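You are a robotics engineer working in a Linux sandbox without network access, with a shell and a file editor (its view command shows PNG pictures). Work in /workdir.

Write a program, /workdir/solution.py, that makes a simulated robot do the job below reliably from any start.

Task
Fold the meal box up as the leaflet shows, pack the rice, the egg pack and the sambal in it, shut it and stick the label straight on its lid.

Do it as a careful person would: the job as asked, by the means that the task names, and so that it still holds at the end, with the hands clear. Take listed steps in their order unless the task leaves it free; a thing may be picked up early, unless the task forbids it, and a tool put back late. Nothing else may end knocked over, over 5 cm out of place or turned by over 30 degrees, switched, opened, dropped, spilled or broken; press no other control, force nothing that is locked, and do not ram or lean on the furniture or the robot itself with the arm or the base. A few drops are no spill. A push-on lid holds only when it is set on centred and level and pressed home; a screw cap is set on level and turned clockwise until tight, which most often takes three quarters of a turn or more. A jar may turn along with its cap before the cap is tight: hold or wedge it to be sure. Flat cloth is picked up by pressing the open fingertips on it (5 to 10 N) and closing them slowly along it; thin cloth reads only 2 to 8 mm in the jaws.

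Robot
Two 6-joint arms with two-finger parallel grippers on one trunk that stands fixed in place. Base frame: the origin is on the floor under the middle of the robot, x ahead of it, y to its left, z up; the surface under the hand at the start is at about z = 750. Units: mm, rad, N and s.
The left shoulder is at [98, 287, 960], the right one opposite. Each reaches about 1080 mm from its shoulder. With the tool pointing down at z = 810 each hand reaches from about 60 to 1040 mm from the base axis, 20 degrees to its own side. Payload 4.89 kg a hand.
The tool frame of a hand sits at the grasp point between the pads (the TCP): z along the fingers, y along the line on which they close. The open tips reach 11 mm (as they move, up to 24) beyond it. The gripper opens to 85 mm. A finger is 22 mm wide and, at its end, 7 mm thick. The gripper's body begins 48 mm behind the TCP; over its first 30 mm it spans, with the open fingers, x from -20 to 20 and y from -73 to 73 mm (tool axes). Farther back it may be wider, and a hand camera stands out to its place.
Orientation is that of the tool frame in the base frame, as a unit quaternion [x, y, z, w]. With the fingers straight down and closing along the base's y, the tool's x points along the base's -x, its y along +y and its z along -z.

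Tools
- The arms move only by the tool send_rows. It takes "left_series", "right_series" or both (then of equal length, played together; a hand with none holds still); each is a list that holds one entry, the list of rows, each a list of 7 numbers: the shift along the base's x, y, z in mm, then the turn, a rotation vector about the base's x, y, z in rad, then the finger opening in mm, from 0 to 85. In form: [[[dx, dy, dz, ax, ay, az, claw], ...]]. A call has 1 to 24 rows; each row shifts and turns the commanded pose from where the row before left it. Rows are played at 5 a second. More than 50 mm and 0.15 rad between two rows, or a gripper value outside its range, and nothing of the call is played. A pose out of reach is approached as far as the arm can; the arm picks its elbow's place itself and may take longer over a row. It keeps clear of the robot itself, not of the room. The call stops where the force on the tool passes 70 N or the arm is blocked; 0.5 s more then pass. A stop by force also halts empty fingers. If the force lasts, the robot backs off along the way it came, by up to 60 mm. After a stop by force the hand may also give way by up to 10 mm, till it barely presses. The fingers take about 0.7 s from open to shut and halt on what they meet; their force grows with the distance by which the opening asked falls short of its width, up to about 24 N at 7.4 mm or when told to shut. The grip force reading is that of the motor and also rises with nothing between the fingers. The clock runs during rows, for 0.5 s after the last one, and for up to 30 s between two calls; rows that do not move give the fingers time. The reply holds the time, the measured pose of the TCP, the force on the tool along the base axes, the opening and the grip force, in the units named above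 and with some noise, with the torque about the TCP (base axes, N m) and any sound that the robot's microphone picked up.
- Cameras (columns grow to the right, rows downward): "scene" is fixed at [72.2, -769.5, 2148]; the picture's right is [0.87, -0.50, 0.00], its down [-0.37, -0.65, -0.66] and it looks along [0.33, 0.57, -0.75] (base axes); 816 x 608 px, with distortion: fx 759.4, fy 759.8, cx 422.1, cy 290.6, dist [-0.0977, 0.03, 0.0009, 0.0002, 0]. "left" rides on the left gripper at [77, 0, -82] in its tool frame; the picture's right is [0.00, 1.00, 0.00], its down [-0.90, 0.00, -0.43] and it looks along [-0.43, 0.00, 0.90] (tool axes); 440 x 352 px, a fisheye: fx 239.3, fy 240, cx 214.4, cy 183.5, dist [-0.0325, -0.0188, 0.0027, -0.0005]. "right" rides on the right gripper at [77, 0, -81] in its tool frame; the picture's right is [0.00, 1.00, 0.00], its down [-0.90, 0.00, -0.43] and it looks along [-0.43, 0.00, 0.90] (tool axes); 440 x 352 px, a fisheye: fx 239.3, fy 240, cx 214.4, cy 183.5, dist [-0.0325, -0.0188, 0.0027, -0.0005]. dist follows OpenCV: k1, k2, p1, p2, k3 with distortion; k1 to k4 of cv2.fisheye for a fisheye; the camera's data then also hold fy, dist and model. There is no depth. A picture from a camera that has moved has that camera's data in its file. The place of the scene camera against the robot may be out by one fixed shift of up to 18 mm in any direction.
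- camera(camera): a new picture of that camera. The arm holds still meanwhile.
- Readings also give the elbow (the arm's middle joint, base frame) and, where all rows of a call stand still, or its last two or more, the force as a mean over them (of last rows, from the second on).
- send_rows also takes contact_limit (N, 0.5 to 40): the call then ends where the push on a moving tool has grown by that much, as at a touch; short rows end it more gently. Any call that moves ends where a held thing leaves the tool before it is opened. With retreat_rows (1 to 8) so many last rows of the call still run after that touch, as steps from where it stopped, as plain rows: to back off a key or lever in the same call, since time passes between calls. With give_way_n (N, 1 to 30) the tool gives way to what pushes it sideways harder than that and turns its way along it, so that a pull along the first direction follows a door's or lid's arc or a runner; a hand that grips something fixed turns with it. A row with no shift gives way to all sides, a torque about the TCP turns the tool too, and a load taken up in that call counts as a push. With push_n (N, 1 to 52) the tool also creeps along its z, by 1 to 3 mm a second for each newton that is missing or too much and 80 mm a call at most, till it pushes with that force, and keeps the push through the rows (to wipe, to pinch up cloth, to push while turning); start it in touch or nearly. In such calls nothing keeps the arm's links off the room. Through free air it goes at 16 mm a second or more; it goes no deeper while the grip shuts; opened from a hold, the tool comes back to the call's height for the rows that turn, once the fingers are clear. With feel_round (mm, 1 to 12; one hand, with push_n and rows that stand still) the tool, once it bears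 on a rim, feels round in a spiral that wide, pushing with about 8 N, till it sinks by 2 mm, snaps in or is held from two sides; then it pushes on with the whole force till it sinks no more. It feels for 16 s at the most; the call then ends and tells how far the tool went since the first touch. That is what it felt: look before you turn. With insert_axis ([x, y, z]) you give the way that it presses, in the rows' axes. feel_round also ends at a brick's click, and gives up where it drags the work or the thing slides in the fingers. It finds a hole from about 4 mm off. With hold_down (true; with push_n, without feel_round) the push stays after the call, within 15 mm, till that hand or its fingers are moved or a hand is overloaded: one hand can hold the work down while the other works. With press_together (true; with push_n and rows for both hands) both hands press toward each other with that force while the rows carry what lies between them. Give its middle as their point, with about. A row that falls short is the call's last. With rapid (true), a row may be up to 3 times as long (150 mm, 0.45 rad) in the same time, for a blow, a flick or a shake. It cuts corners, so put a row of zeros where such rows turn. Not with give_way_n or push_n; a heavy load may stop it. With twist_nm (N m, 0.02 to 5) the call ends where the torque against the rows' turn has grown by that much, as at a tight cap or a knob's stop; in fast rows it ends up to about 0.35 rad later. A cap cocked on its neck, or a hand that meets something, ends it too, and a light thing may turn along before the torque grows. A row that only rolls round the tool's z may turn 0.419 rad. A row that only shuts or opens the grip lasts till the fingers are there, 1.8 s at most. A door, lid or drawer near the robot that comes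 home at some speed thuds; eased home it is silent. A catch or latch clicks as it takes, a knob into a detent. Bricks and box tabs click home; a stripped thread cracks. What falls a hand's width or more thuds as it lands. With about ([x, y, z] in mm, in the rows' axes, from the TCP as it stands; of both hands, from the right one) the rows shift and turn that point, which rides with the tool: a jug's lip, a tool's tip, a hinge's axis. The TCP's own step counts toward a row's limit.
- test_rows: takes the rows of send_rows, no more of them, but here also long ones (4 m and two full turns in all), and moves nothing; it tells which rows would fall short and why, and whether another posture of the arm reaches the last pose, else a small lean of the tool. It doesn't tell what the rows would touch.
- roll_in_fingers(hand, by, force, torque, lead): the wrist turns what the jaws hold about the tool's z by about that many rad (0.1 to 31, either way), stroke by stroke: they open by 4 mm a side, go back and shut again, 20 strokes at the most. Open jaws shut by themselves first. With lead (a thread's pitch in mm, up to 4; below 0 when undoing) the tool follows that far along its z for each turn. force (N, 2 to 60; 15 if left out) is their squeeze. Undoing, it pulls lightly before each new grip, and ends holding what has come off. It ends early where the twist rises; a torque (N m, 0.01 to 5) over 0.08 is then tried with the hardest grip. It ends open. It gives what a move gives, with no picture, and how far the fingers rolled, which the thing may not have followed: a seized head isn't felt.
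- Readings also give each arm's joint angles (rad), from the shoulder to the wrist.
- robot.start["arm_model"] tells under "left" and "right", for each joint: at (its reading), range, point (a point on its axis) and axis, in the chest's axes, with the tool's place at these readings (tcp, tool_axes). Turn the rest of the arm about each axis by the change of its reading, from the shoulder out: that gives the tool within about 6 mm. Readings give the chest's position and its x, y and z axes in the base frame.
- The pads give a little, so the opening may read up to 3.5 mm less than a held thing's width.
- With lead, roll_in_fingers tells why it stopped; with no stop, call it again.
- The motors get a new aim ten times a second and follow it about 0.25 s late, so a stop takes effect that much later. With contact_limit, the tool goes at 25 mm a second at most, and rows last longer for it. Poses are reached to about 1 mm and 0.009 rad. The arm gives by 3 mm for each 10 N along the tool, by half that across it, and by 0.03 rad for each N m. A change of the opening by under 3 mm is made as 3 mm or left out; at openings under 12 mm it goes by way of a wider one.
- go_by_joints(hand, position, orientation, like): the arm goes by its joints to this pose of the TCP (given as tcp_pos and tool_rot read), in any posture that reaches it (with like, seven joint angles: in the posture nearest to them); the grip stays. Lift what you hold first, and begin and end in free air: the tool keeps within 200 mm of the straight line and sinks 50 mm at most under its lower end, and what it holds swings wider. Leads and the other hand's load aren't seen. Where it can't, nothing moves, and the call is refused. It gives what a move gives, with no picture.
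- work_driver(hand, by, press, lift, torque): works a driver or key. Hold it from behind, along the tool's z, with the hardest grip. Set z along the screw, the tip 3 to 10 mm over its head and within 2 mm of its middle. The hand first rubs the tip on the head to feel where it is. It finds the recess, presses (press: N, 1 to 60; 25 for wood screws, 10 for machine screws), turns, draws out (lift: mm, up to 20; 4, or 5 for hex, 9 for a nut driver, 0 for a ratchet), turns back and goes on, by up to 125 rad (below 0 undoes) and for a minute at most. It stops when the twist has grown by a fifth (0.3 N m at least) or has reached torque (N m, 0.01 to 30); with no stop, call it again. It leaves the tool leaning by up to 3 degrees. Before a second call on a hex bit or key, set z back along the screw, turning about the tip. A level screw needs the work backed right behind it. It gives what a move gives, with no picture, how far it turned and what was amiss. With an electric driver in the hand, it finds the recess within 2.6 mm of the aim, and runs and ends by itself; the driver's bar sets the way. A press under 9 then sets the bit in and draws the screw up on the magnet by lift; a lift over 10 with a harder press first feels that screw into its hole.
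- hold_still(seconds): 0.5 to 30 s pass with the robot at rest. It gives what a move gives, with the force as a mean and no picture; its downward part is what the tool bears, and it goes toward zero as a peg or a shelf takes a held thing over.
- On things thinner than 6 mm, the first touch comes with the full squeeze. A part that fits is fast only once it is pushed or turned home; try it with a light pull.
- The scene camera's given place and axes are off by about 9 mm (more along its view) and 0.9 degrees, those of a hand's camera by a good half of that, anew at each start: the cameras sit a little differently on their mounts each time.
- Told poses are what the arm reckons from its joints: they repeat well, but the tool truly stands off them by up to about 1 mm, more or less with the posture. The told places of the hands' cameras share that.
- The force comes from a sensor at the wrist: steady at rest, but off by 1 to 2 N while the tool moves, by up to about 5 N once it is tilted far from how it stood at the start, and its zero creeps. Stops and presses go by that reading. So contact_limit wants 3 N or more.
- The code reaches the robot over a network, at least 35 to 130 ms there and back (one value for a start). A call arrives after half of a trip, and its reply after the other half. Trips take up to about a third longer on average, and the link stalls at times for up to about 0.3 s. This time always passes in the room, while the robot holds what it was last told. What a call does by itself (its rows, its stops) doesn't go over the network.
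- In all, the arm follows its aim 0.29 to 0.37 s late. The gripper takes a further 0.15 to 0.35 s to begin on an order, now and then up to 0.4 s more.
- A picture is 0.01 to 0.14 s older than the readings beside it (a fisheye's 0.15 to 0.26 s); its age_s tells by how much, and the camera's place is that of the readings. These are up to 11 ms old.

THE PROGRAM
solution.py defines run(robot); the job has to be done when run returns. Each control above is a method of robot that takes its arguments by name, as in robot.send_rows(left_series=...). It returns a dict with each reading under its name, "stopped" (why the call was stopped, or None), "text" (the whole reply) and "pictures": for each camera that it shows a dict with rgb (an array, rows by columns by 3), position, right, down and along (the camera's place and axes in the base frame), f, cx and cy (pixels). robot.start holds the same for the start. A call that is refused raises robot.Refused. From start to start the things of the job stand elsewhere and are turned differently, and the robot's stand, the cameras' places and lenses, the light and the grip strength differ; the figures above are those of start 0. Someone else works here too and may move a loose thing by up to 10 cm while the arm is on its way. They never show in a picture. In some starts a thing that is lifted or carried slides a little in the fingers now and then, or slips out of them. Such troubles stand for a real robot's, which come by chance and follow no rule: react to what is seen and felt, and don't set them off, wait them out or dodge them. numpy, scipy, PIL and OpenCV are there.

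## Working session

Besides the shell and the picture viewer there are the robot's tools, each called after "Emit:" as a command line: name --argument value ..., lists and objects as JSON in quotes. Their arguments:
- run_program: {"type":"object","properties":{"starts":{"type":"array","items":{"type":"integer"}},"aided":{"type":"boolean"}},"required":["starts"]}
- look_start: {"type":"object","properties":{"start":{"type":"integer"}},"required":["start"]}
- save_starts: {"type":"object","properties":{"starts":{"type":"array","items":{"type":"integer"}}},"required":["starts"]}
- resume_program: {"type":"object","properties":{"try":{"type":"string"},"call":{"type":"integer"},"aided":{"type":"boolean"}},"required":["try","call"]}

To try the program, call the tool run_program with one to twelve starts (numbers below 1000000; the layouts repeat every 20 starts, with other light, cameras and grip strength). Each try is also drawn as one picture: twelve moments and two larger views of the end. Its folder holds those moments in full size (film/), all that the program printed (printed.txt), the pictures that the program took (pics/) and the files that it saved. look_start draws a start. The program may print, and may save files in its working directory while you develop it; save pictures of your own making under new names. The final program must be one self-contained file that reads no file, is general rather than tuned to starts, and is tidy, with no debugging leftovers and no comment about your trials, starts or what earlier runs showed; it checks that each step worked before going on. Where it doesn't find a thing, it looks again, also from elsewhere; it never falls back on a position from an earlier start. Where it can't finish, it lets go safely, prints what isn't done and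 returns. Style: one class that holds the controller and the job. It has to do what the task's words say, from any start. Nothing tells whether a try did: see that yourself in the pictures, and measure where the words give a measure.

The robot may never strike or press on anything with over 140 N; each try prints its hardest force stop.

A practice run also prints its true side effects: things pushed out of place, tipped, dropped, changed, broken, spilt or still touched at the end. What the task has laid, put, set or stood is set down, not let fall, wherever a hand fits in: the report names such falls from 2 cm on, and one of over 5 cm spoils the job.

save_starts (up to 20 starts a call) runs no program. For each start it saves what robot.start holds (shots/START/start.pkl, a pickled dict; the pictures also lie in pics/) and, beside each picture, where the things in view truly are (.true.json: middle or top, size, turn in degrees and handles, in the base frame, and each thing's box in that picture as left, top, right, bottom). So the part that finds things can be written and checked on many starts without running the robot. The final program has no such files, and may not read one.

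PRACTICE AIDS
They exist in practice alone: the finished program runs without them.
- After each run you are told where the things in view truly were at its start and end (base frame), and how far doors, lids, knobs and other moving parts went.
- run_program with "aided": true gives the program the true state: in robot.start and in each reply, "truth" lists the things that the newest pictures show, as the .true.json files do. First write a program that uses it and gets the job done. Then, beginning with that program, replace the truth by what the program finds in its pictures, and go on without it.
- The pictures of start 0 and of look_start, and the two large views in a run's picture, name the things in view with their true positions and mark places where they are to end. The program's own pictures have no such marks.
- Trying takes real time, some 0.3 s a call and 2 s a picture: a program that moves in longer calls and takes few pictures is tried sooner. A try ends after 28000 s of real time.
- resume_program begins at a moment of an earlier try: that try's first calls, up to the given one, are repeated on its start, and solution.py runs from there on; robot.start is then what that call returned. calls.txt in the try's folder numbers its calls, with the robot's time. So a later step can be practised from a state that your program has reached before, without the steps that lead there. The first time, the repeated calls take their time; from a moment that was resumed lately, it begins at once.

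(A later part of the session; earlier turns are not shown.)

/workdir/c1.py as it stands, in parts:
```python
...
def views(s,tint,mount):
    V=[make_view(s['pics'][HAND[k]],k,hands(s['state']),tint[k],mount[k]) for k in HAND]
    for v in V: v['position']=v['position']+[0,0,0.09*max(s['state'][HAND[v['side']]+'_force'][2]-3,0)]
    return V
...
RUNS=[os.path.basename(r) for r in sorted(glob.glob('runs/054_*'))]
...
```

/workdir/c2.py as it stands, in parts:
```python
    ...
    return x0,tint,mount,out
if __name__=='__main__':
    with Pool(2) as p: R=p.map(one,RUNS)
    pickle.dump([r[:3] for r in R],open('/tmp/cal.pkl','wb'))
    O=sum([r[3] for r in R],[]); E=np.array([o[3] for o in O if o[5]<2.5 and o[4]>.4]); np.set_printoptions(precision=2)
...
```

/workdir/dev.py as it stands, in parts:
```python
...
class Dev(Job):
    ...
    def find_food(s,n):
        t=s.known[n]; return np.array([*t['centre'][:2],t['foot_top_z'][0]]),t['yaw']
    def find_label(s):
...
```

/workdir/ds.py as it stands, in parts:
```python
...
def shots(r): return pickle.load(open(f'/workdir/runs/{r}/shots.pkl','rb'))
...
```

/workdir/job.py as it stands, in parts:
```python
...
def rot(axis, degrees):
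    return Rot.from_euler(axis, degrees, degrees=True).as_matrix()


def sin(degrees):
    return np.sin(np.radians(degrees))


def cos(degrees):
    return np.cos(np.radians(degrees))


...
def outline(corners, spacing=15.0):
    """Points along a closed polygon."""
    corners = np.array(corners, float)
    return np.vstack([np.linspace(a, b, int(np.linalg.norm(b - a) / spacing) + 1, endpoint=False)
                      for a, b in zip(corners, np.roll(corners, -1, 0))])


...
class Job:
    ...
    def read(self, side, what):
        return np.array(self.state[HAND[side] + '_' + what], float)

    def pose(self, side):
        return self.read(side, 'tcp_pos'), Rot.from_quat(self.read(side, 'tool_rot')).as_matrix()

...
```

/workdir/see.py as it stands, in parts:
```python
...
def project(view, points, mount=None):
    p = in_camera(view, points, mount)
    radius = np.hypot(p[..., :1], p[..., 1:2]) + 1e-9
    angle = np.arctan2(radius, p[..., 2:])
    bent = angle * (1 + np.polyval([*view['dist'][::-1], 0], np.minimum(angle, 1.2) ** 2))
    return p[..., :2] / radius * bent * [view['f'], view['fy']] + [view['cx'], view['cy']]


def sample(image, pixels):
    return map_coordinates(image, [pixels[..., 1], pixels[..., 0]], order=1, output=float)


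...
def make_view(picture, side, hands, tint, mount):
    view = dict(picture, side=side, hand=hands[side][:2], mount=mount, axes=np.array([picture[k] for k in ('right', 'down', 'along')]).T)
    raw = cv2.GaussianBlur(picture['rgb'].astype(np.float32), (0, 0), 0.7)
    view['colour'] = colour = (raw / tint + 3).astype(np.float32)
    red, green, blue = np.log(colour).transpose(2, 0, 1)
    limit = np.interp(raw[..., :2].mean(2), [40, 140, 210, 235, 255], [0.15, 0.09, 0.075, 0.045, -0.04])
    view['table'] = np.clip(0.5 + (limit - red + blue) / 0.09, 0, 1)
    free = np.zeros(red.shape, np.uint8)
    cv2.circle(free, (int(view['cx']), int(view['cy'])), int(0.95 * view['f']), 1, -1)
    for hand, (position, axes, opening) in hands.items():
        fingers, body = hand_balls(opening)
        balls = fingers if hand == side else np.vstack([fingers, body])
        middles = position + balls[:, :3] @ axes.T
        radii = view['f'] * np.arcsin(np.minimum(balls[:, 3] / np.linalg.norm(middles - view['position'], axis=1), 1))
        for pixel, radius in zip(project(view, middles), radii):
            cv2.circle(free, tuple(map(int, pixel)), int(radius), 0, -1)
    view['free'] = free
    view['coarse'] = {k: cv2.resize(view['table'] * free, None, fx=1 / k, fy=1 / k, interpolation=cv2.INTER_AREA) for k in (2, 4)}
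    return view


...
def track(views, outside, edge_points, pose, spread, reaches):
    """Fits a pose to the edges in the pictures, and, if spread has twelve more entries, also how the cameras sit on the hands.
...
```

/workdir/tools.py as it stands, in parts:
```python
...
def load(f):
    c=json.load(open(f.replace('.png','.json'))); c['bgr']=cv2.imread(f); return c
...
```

```bash
cd /workdir; for r in 7 1; do grep -h "samb\[\|rice\[\|egg \[" runs/054_start$r/log.txt | sed -e 's/|r \[[^|]*|/|/' | cut -c1-200 | head -24; echo; done; sed -n '/def roll_side/,/def pusher/p' job.py; sed -n '/def pusher/,/def roller/p' job.py
```

```text
gripped #249 t=391.2 |l [41.2 405.1 12. ] F[-0.2 0.3 1.1] w48 | rice[40.2 406.1 18. ] y174 t0
placed #253 t=396.8 |l [15.7 50.8 20.3] F[-1.3 -2.4 7.2] w48 | rice[15.4 51.9 21. ] y180 t22
packed #255 t=401.6 |l [-39.9 0.3 190.2] F[-0.2 0.3 0.5] w85 | rice[15.4 51.9 13. ] y180 t0
at egg pack #265 t=409.3 |l [30.8 322.3 19.8] F[0.1 2. 5.5] w70 | egg [26.9 338.4 18. ] y163 t0
gripped #266 t=415.3 |l [32.2 321.7 13.6] F[0.6 0.6 4.8] w29 | egg [23.6 339.7 18. ] y177 t0 samb[22.5 240.7 17. ] y174 t0
placed #270 t=420.7 |l [20.9 -50.6 16.7] F[-0. -0.3 1.7] w17 | egg [22.6 339.6 18. ] y177 t0
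gripped #283 t=435.0 |l [23.4 241.6 13.2] F[0.1 0.3 1.1] w47 | samb[22.1 242.7 18. ] y174 t0
placed #287 t=440.0 |l [-28.1 -10.3 8.8] F[0. 0. 0.8] w47 | samb[-28.7 -9.7 13. ] y179 t0
packed #289 t=444.6 |l [-39.4 0.4 191.1] F[0.1 0. 0.2] w85 | rice[16. 54. 13.] y178 t0 samb[-28.7 -9.7 12. ] y179 t0
tuck held #299 t=457.5 |l [-9. 241.2 231.3] F[0.2 0.1 0.6] w85 | samb[-28.7 -9.7 13. ] y179 t0
wing #303 t=465.2 |l [32.6 57. 135.6] F[0.1 1.9 2.1] w0 | Lwing=151 lid=-1 box[0.2 -1. 1. ] yaw1 tilt0 rice[15. 53.9 13. ] y178 t0 samb[-28.7 -9.7 13. ] y180 t0
tuck held #317 t=489.3 |l [65.1 1. 219.6] F[0.2 1.3 8.5] w3 | box[0.3 -2. 1. ] yaw-0 tilt0 rice[16.1 52.6 13. ] y177 t0 samb[-29.7 -10.3 13. ] y179 t0
wing #321 t=497.1 |l [65. 3. 219.6] F[0.3 0.8 7.9] w3 | Rwing=151 box[-1.2 0.8 1. ] yaw-1 tilt0 rice[14.8 54.4 13. ] y177 t0 samb[-30. -8.3 13. ] y178 t0
tuck #327 t=509.2 |l [44.8 3.7 196.9] F[-2.4 -1.1 12. ] w3 | tuck=72 lid=7 box[25.5 -0.1 1. ] yaw1 tilt0 rice[37.4 54.1 13. ] y178 t0 samb[-8.3 -9.8 13. ] y180 t0
tuck done #331 t=517.8 |l [8.9 4.9 245.6] F[-0.1 0.6 0.5] w40 | tuck=40 lid=2 B=90 box[25.5 -0.1 0. ] yaw1 tilt0 samb[-8.5 -8.8 12. ] y180 t0
wall held #335 t=522.4 |l [56.2 15.5 249.7] F[-0.3 0.4 0.4] w50 | tuck=37 lid=-1 samb[-33.9 -9. 12. ] y179 t0
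lid #342 t=531.7 |l [-51.4 15.3 83.7] F[5.8 0.7 18.4] w45 | tuck=97 lid=82 rice[12.6 55. 13. ] y177 t0 samb[-33.9 -9. 13. ] y179 t2
lid pressed #343 t=534.5 |l [-54. 15.3 85.3] F[1.4 2.2 10.3] w44 | samb[-34.1 -8. 14. ] y179 t5
lid shut #346 t=539.8 |l [-9.2 239.8 229.2] F[0.9 0.1 0.7] w85 | samb[-33. -8.9 12. ] y179 t0
laid #366 t=567.4 | rice[11.8 53.9 13. ] y177 t0 samb[-33.9 -9. 13. ] y179 t2 labe[5. -22.5 89. ] y-93 t7
out #372 t=576.9 |l [16.1 -20.6 77.8] F[0.2 3.2 7. ] w24 | lid=91 tuck=88 box[-2. -0.3 0. ] yaw-1 tilt0 samb[-29.8 -9.3 12. ] y177 t0 labe[1. -23.2 75. ] y-94 t2
labelled #387 t=610.3 |l [-0.5 0.4 206.5] F[-0.3 0. -0.1] w85 | Lin=94 box[-1.3 -4.3 0. ] yaw-1 tilt0 rice[12.3 50.9 13. ] y177 t0 samb[-29.3 -12.3 12. ] y177 t0 labe[1.6 -26.1 74. ] y-94 t2

placed #226 t=371.1 |l [14.6 53.2 17.3] F[0.2 1.4 0.3] w48 | rice[14.6 50.7 23. ] y-0 t22
packed #228 t=375.5 |l [-40.7 0.4 190.6] F[0.4 0.4 -0.3] w85 | rice[14.2 52.7 13. ] y1 t0
placed #243 t=393.1 |l [20. -50.4 16.9] F[-0.9 -0.8 -0.3] w48 | egg [20.5 -48. 22. ] y-0 t22
packed #245 t=397.5 |l [-39.7 0.9 189.9] F[0. 0.3 -0.4] w85 | egg [20.9 -49.9 13. ] y-0 t0
gripped #256 t=408.0 |l [165.5 384.9 12.1] F[0.1 0.5 0.7] w47 | samb[165.8 383.7 18. ] y-84 t0
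placed #260 t=414.8 |l [-28.7 -9.5 8.4] F[-0.1 0.4 0.4] w47 | egg [21.3 -51.9 13. ] y2 t0 samb[-27.7 -9.5 14. ] y-1 t0
packed #262 t=419.2 |l [-39.2 0.9 189.9] F[-0.2 0.4 -0.1] w85 | rice[14.8 54.8 13. ] y-1 t0 samb[-27.7 -9.5 12. ] y-1 t0
wing #276 t=439.5 |l [32.8 58.1 134.7] F[-2.2 -0.6 -1.7] w0 | Lwing=151 lid=-2 box[-2. -0.4 1. ] yaw1 tilt0 rice[12.8 54.5 13. ] y-0 t0 egg [21.5 -52.9 14. ] y3 t0 samb[-28.5 -10.6 13. ] y-0 t0
wing done #279 t=448.6 |l [-9.8 241.4 229.7] F[-0.2 -0.5 -0.1] w85 | Lwing=86 box[-2. -0.4 0. ] yaw-0 tilt0 egg [21.5 -52.9 13. ] y3 t0
tuck held #290 t=463.4 |l [64.8 2.2 218.7] F[0.3 0.9 9. ] w3 | lid=-1 samb[-26.5 -10.3 12. ] y-0 t0
wing #294 t=471.2 | Rwing=149 egg [23.4 -52.5 14. ] y3 t0 samb[-26.5 -10.3 13. ] y-0 t0
wing done #297 t=480.3 | Rwing=85 Rtop=91 egg [23.4 -52.5 13. ] y3 t0 samb[-26.5 -10.3 12. ] y-0 t0
tuck #300 t=483.3 |l [46.1 1.9 197.3] F[-2.2 1.1 12.2] w3 | tuck=81 lid=2 box[5.3 -1. 3. ] yaw-0 tilt2 rice[21.1 54. 15. ] y-1 t2 egg [27.6 -52.7 15. ] y2 t2 samb[-21.4 -10.3 16. ] y-0 t2
tuck done #304 t=491.9 |l [9. 2.8 245.1] F[-1.6 0.1 0.6] w40 | tuck=45 lid=-0 box[5.3 -1. 0. ] yaw-0 tilt0 rice[20.1 53.8 13. ] y-1 t0 egg [27.6 -52.7 13. ] y2 t0 samb[-21.4 -10.3 12. ] y-0 t0
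lid #313 t=505.3 |l [-29.3 13.7 93.8] F[-2.9 -0.1 5.1] w45 | tuck=122 Rtop=94 Rwing=89 lid=63 Rin=86 Lwing=89 box[-4.3 1.2 0. ] yaw2 tilt0 rice[8.3 56.6 13. ] y1 t0 egg [19.9 -50.1 13. ] y4 t0 samb[-3
lid #315 t=508.0 |l [-55.5 14.9 76.6] F[0.6 0.7 2.7] w41 | lid=88 tuck=91 box[-4.3 1.2 0. ] yaw2 tilt0 egg [19.7 -49.1 13. ] y4 t0
out #345 t=552.5 |l [16.2 -20.7 77.7] F[-0.7 -0.3 7.4] w24 | egg [22.4 -52.1 13. ] y2 t0 labe[1.6 -23. 74. ] y-93 t1
labelled #360 t=584.7 |l [-0.2 0.4 207.1] F[0.2 0.3 0.5] w85 | samb[-26.7 -10.3 12. ] y0 t0 labe[1.6 -23. 74. ] y-93 t2

    def roll_side(self, side):
        start = np.array([0, side * (247.5 + 14), 0])
        r = tool(45 * side, left=-8 * side, near=5)
        self.approach(lambda: {-side: [self.at([-25, -150 * side, 150], r), self.at([-15, -40 * side, 120], r)], side: [self.at(start + [0, 0, 130], tool())]})
        self.move({-side: [self.at([-3, -28 * side, 6], r)]})
        self.hold(-side, 28)
        self.note('held')
        self.locate()
        self.move({side: [self.at(start + [0, 0, 3], tool())]}, rest=1)
        self.catch_edge(side, [0, -side, 0], 12)
        way = [self.by(side, [0, -side * 77 * (1 - cos(a)), 75 * sin(a)]) for a in (2, *range(5, 58, 4))]
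        self.move({side: way})
        self.note('side lift')
        self.withdraw(side, [0, 42 * side, -10])
        self.shape[HAND[side] + ' inner'] = 20
        self.note('side lifted')
        self.locate()

        def fingertip(s, z, lean, opening, finger):
            r = tool(0, left=lean * side, near=np.interp(lean, [10, 35], [4, 0]))
            return self.at(np.array([0, side * s, z]) + 3.3 * r[:, 2], r, opening, across=finger * side * (opening / 2 + 3.5))

        def pusher(slope, lead=0.0):
        def pusher(slope, lead=0.0):
            s, z = np.add(chain([WALL, 6.9], [0, slope / 5]), beside(slope, 69.3, 69.3 * sin(slope) - 22, 22))
            return self.at([0, side * (HALF_V + s - lead), max(z, 5)], tool(0, left=22 * side))

        def roller(slope, lean, opening):
```

```bash
cd /workdir; python - <<'EOF'
s=open('see.py').read()
s=s.replace("""    free = np.zeros(red.shape, np.uint8)
""","""    view['not green'] = np.clip(0.5 + (0.15 - green + red) / 0.24, 0, 1)
    view['not red'] = np.clip(0.5 + (0.25 - red + 2 * green - blue) / 0.4, 0, 1)
    view['not wood'] = np.clip(0.5 + (0.55 - red + blue) / 0.2, 0, 1)
    view['dim'] = -2 * blue
    free = np.zeros(red.shape, np.uint8)
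""")
s+='''

def prism(length, width, low, high, corner):
    """Rims of a block with rounded corners."""
    angles = np.radians(np.add.outer([0, 90, 180, 270], np.linspace(1, 89, 6)).ravel())
    ring = np.stack([np.cos(angles), np.sin(angles)], 1)
    rim = outline(corner * ring + np.sign(ring) * [length / 2 - corner, width / 2 - corner], 4)
    return {'block': np.array([np.insert(rim, 2, z, axis=1) for z in (low, high)])}


def patches(views, outside, middle, reach, size):
    """Poses of the patches of one colour and about this length and width on a level plane, the likeliest first."""
    steps = np.arange(-reach, reach, 1.5)
    grid = middle + np.stack(np.meshgrid(steps, steps, 0), -1)[:, :, 0]
    inside, weight = 0, 1e-9
    for view in views:
        pixels = project(view, grid)
        sharp = sample(view['free'], pixels) * (view['position'][2] / np.linalg.norm(grid - view['position'], axis=2)) ** 4
        inside, weight = inside + sharp * (1 - sample(view[outside], pixels)), weight + sharp
    mask = cv2.morphologyEx(np.uint8(inside / weight > 0.45), cv2.MORPH_CLOSE, np.ones((5, 5)))
    found = []
    for contour in cv2.findContours(mask, cv2.RETR_EXTERNAL, cv2.CHAIN_APPROX_SIMPLE)[0]:
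        centre, sides, turn = cv2.minAreaRect(contour)
        misfit = np.max(abs(1.5 * np.sort(sides)[::-1] + 1 - size) / (6 + 0.25 * np.array(size)))
        if misfit < 1:
            found.append((misfit, *(middle[:2] + 1.5 * np.array(centre) - reach), middle[2], turn + 90 * (sides[0] < sides[1])))
    return [np.array(pose[1:]) for pose in sorted(found)]
'''
open('see.py','w').write(s)
EOF
cat > c6.py <<'EOF'
from c2 import *
allr=dict(zip(RUNS,pickle.load(open('/tmp/cal.pkl','rb'))))
LOOK={'rice':('not green',(80,50),'not green',prism(79,49,6,15,10)),'egg pack':('not red',(70,48),'not red',prism(70,48,1,20,3)),'sambal':('not red',(35,10),'dim',prism(47,47,19,19,23.5))}
def err(p,t,m=180):
    d=rot('z',t['yaw']).T@(p[:3]-np.array(t['centre'])); return np.array([d[0],d[1],(p[3]-t['yaw']+m/2)%m-m/2])
def one(r):
    x0,tint,mount=allr[r]; S=shots(r); out=[]
    V=[views(S[i],tint,mount)[0] for i in range(4)]; T=S[0]['truth']
    b=patches(V[:2],'not wood',np.array([600,400,760.]),380,(275,122)); bt=dict(centre=sum(np.array(T[k]['centre']) for k in LOOK)/3,yaw=T['rice']['yaw']+90)
    out.append(('board',r[9:],len(b),err(b[0],bt) if b else None,1))
    G=[i for i,s in enumerate(S) if s['tag']=='gripped']
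    for g,n in zip(G,LOOK):
        k,size,k2,rims=LOOK[n]
        for j,i in enumerate((g-2,g-1,g+1)):
            s=S[i]; t=s['truth'].get(n)
            if not t or (j==2 and (t['tilt']>5 or abs(t['foot_top_z'][0]-753)>1.5)): continue
            z=758 if j<2 else 752.6; V=views(s,tint,mount)[:1]; c=np.array([*t['centre'][:2],z+(19 if n=='sambal' else 13)])+[20,-30,0]
            P=patches(V,k,c,200,size)
            if not P: out.append((n+str(j),r[9:],0,None,0)); continue
            p=P[0].copy(); p[2]=z
            p,sup,d=track(V,k2,partial(silhouette,rims,['block']),p,[10,10,0,0 if n=='sambal' else 8],(8,4,3))
            out.append((n+str(j),r[9:],len(P),err(p,t)*[1,1,n!='sambal'],sup))
    V=[views(S[i],tint,mount)[1] for i in (4,5)]; t=T['label']; L=[i for i,s in enumerate(S) if s['tag']=='lid shut'][1:3]
    for j,V in enumerate((V,[views(S[L[0]],tint,mount)[1]],[views(S[i],tint,mount)[1] for i in L])):
        P=patches(V,'not red',np.array([600,-330,825.]),300,(100,17))
        if not P: out.append(('label%d'%j,r[9:],0,None,0)); continue
        p,sup,d=track(V,'not red',partial(silhouette,prism(100,17,0,0,0.1),['block']),P[0],[10,10,2*(j==2),8],(6,3,3)); e=err(p,t)
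        out.append(('label%d'%j,r[9:],len(P),np.r_[e,p[2]-825],sup))
    return out
if __name__=='__main__':
    with Pool(2) as p: O=sum(p.map(one,RUNS),[])
    for k in sorted({o[0] for o in O}):
        Q=[o for o in O if o[0]==k]; E=np.array([o[3] for o in Q if o[3] is not None])
        print(k,len(Q),'missed',[o[1] for o in Q if o[3] is None],'multi',[o[1] for o in Q if o[2]>1],E.mean(0),E.std(0),np.abs(E-E.mean(0)).max(0),'sup',np.sort([o[4] for o in Q])[:3].round(2).tolist())
EOF
export OMP_NUM_THREADS=1; python c2.py; time python c6.py
```

```text
z [0.71 0.56 0.45 0.71 0.83 0.48 0.28 1.   0.75 0.5  0.95 0.93]
308 294 mean [ 0.25 -0.08  0.05] rms [0.88 1.02 0.38] max [2.49 3.26 1.38]
board 12 missed ['11'] multi [] [13.5 -0.4  0.5] [1.8 3.3 2.2] [4.2 4.9 4.2] sup [1, 1, 1]
egg pack0 12 missed ['3'] multi [] [ 0.5  0.4 -0.1] [1.8 0.8 0.6] [3.5 1.7 0.9] sup [0.0, 0.58, 0.58]
egg pack1 12 missed [] multi [] [0.3 0.3 0.1] [1.2 0.7 0.3] [2.  1.3 0.6] sup [0.61, 0.76, 0.93]
egg pack2 9 missed [] multi [] [ 0.1  0.6 -0. ] [0.7 1.4 0.4] [1.4 2.2 0.9] sup [0.92, 1.0, 1.0]
label0 12 missed ['11', '19'] multi [] [-3.1 38.   0.4  0. ] [2.7 1.6 0.9 0. ] [7.2 4.1 2.1 0. ] sup [0.0, 0.0, 0.43]
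label1 12 missed [] multi [] [ 1.2 37.5  0.1  0. ] [2.9 4.4 0.4 0. ] [ 9.4 14.5  0.6  0. ] sup [0.52, 0.52, 0.52]
label2 12 missed [] multi [] [ 1.4 37.5  0.1  1.2] [2.9 4.3 0.5 0.5] [ 9.3 14.2  0.9  0.8] sup [0.73, 0.75, 0.76]
rice0 12 missed [] multi [] [-0.3  0.1  0.2] [1.5 0.5 0.4] [3.  0.9 0.7] sup [0.7, 0.76, 0.77]
rice1 12 missed [] multi [] [-0.   0.5  0.3] [1.1 0.7 0.5] [2.  1.4 1. ] sup [0.72, 0.75, 0.8]
rice2 10 missed [] multi [] [-0.1 -0.5 -0.3] [1.1 1.7 0.4] [2.1 2.4 0.8] sup [0.74, 0.81, 0.81]
sambal0 12 missed ['1', '7'] multi [] [0.5 0.9 0. ] [1.1 0.8 0. ] [2.2 1.4 0. ] sup [0.0, 0.0, 1.0]
sambal1 12 missed [] multi [] [-0.3  0.3  0. ] [1.2 0.6 0. ] [1.9 0.9 0. ] sup [1.0, 1.0, 1.0]
sambal2 10 missed [] multi [] [0.2 0.4 0. ] [0.7 0.6 0. ] [1.2 0.9 0. ] sup [0.7, 0.75, 0.8]
real	0m4.601s
user	0m7.693s
sys	0m1.014s
```

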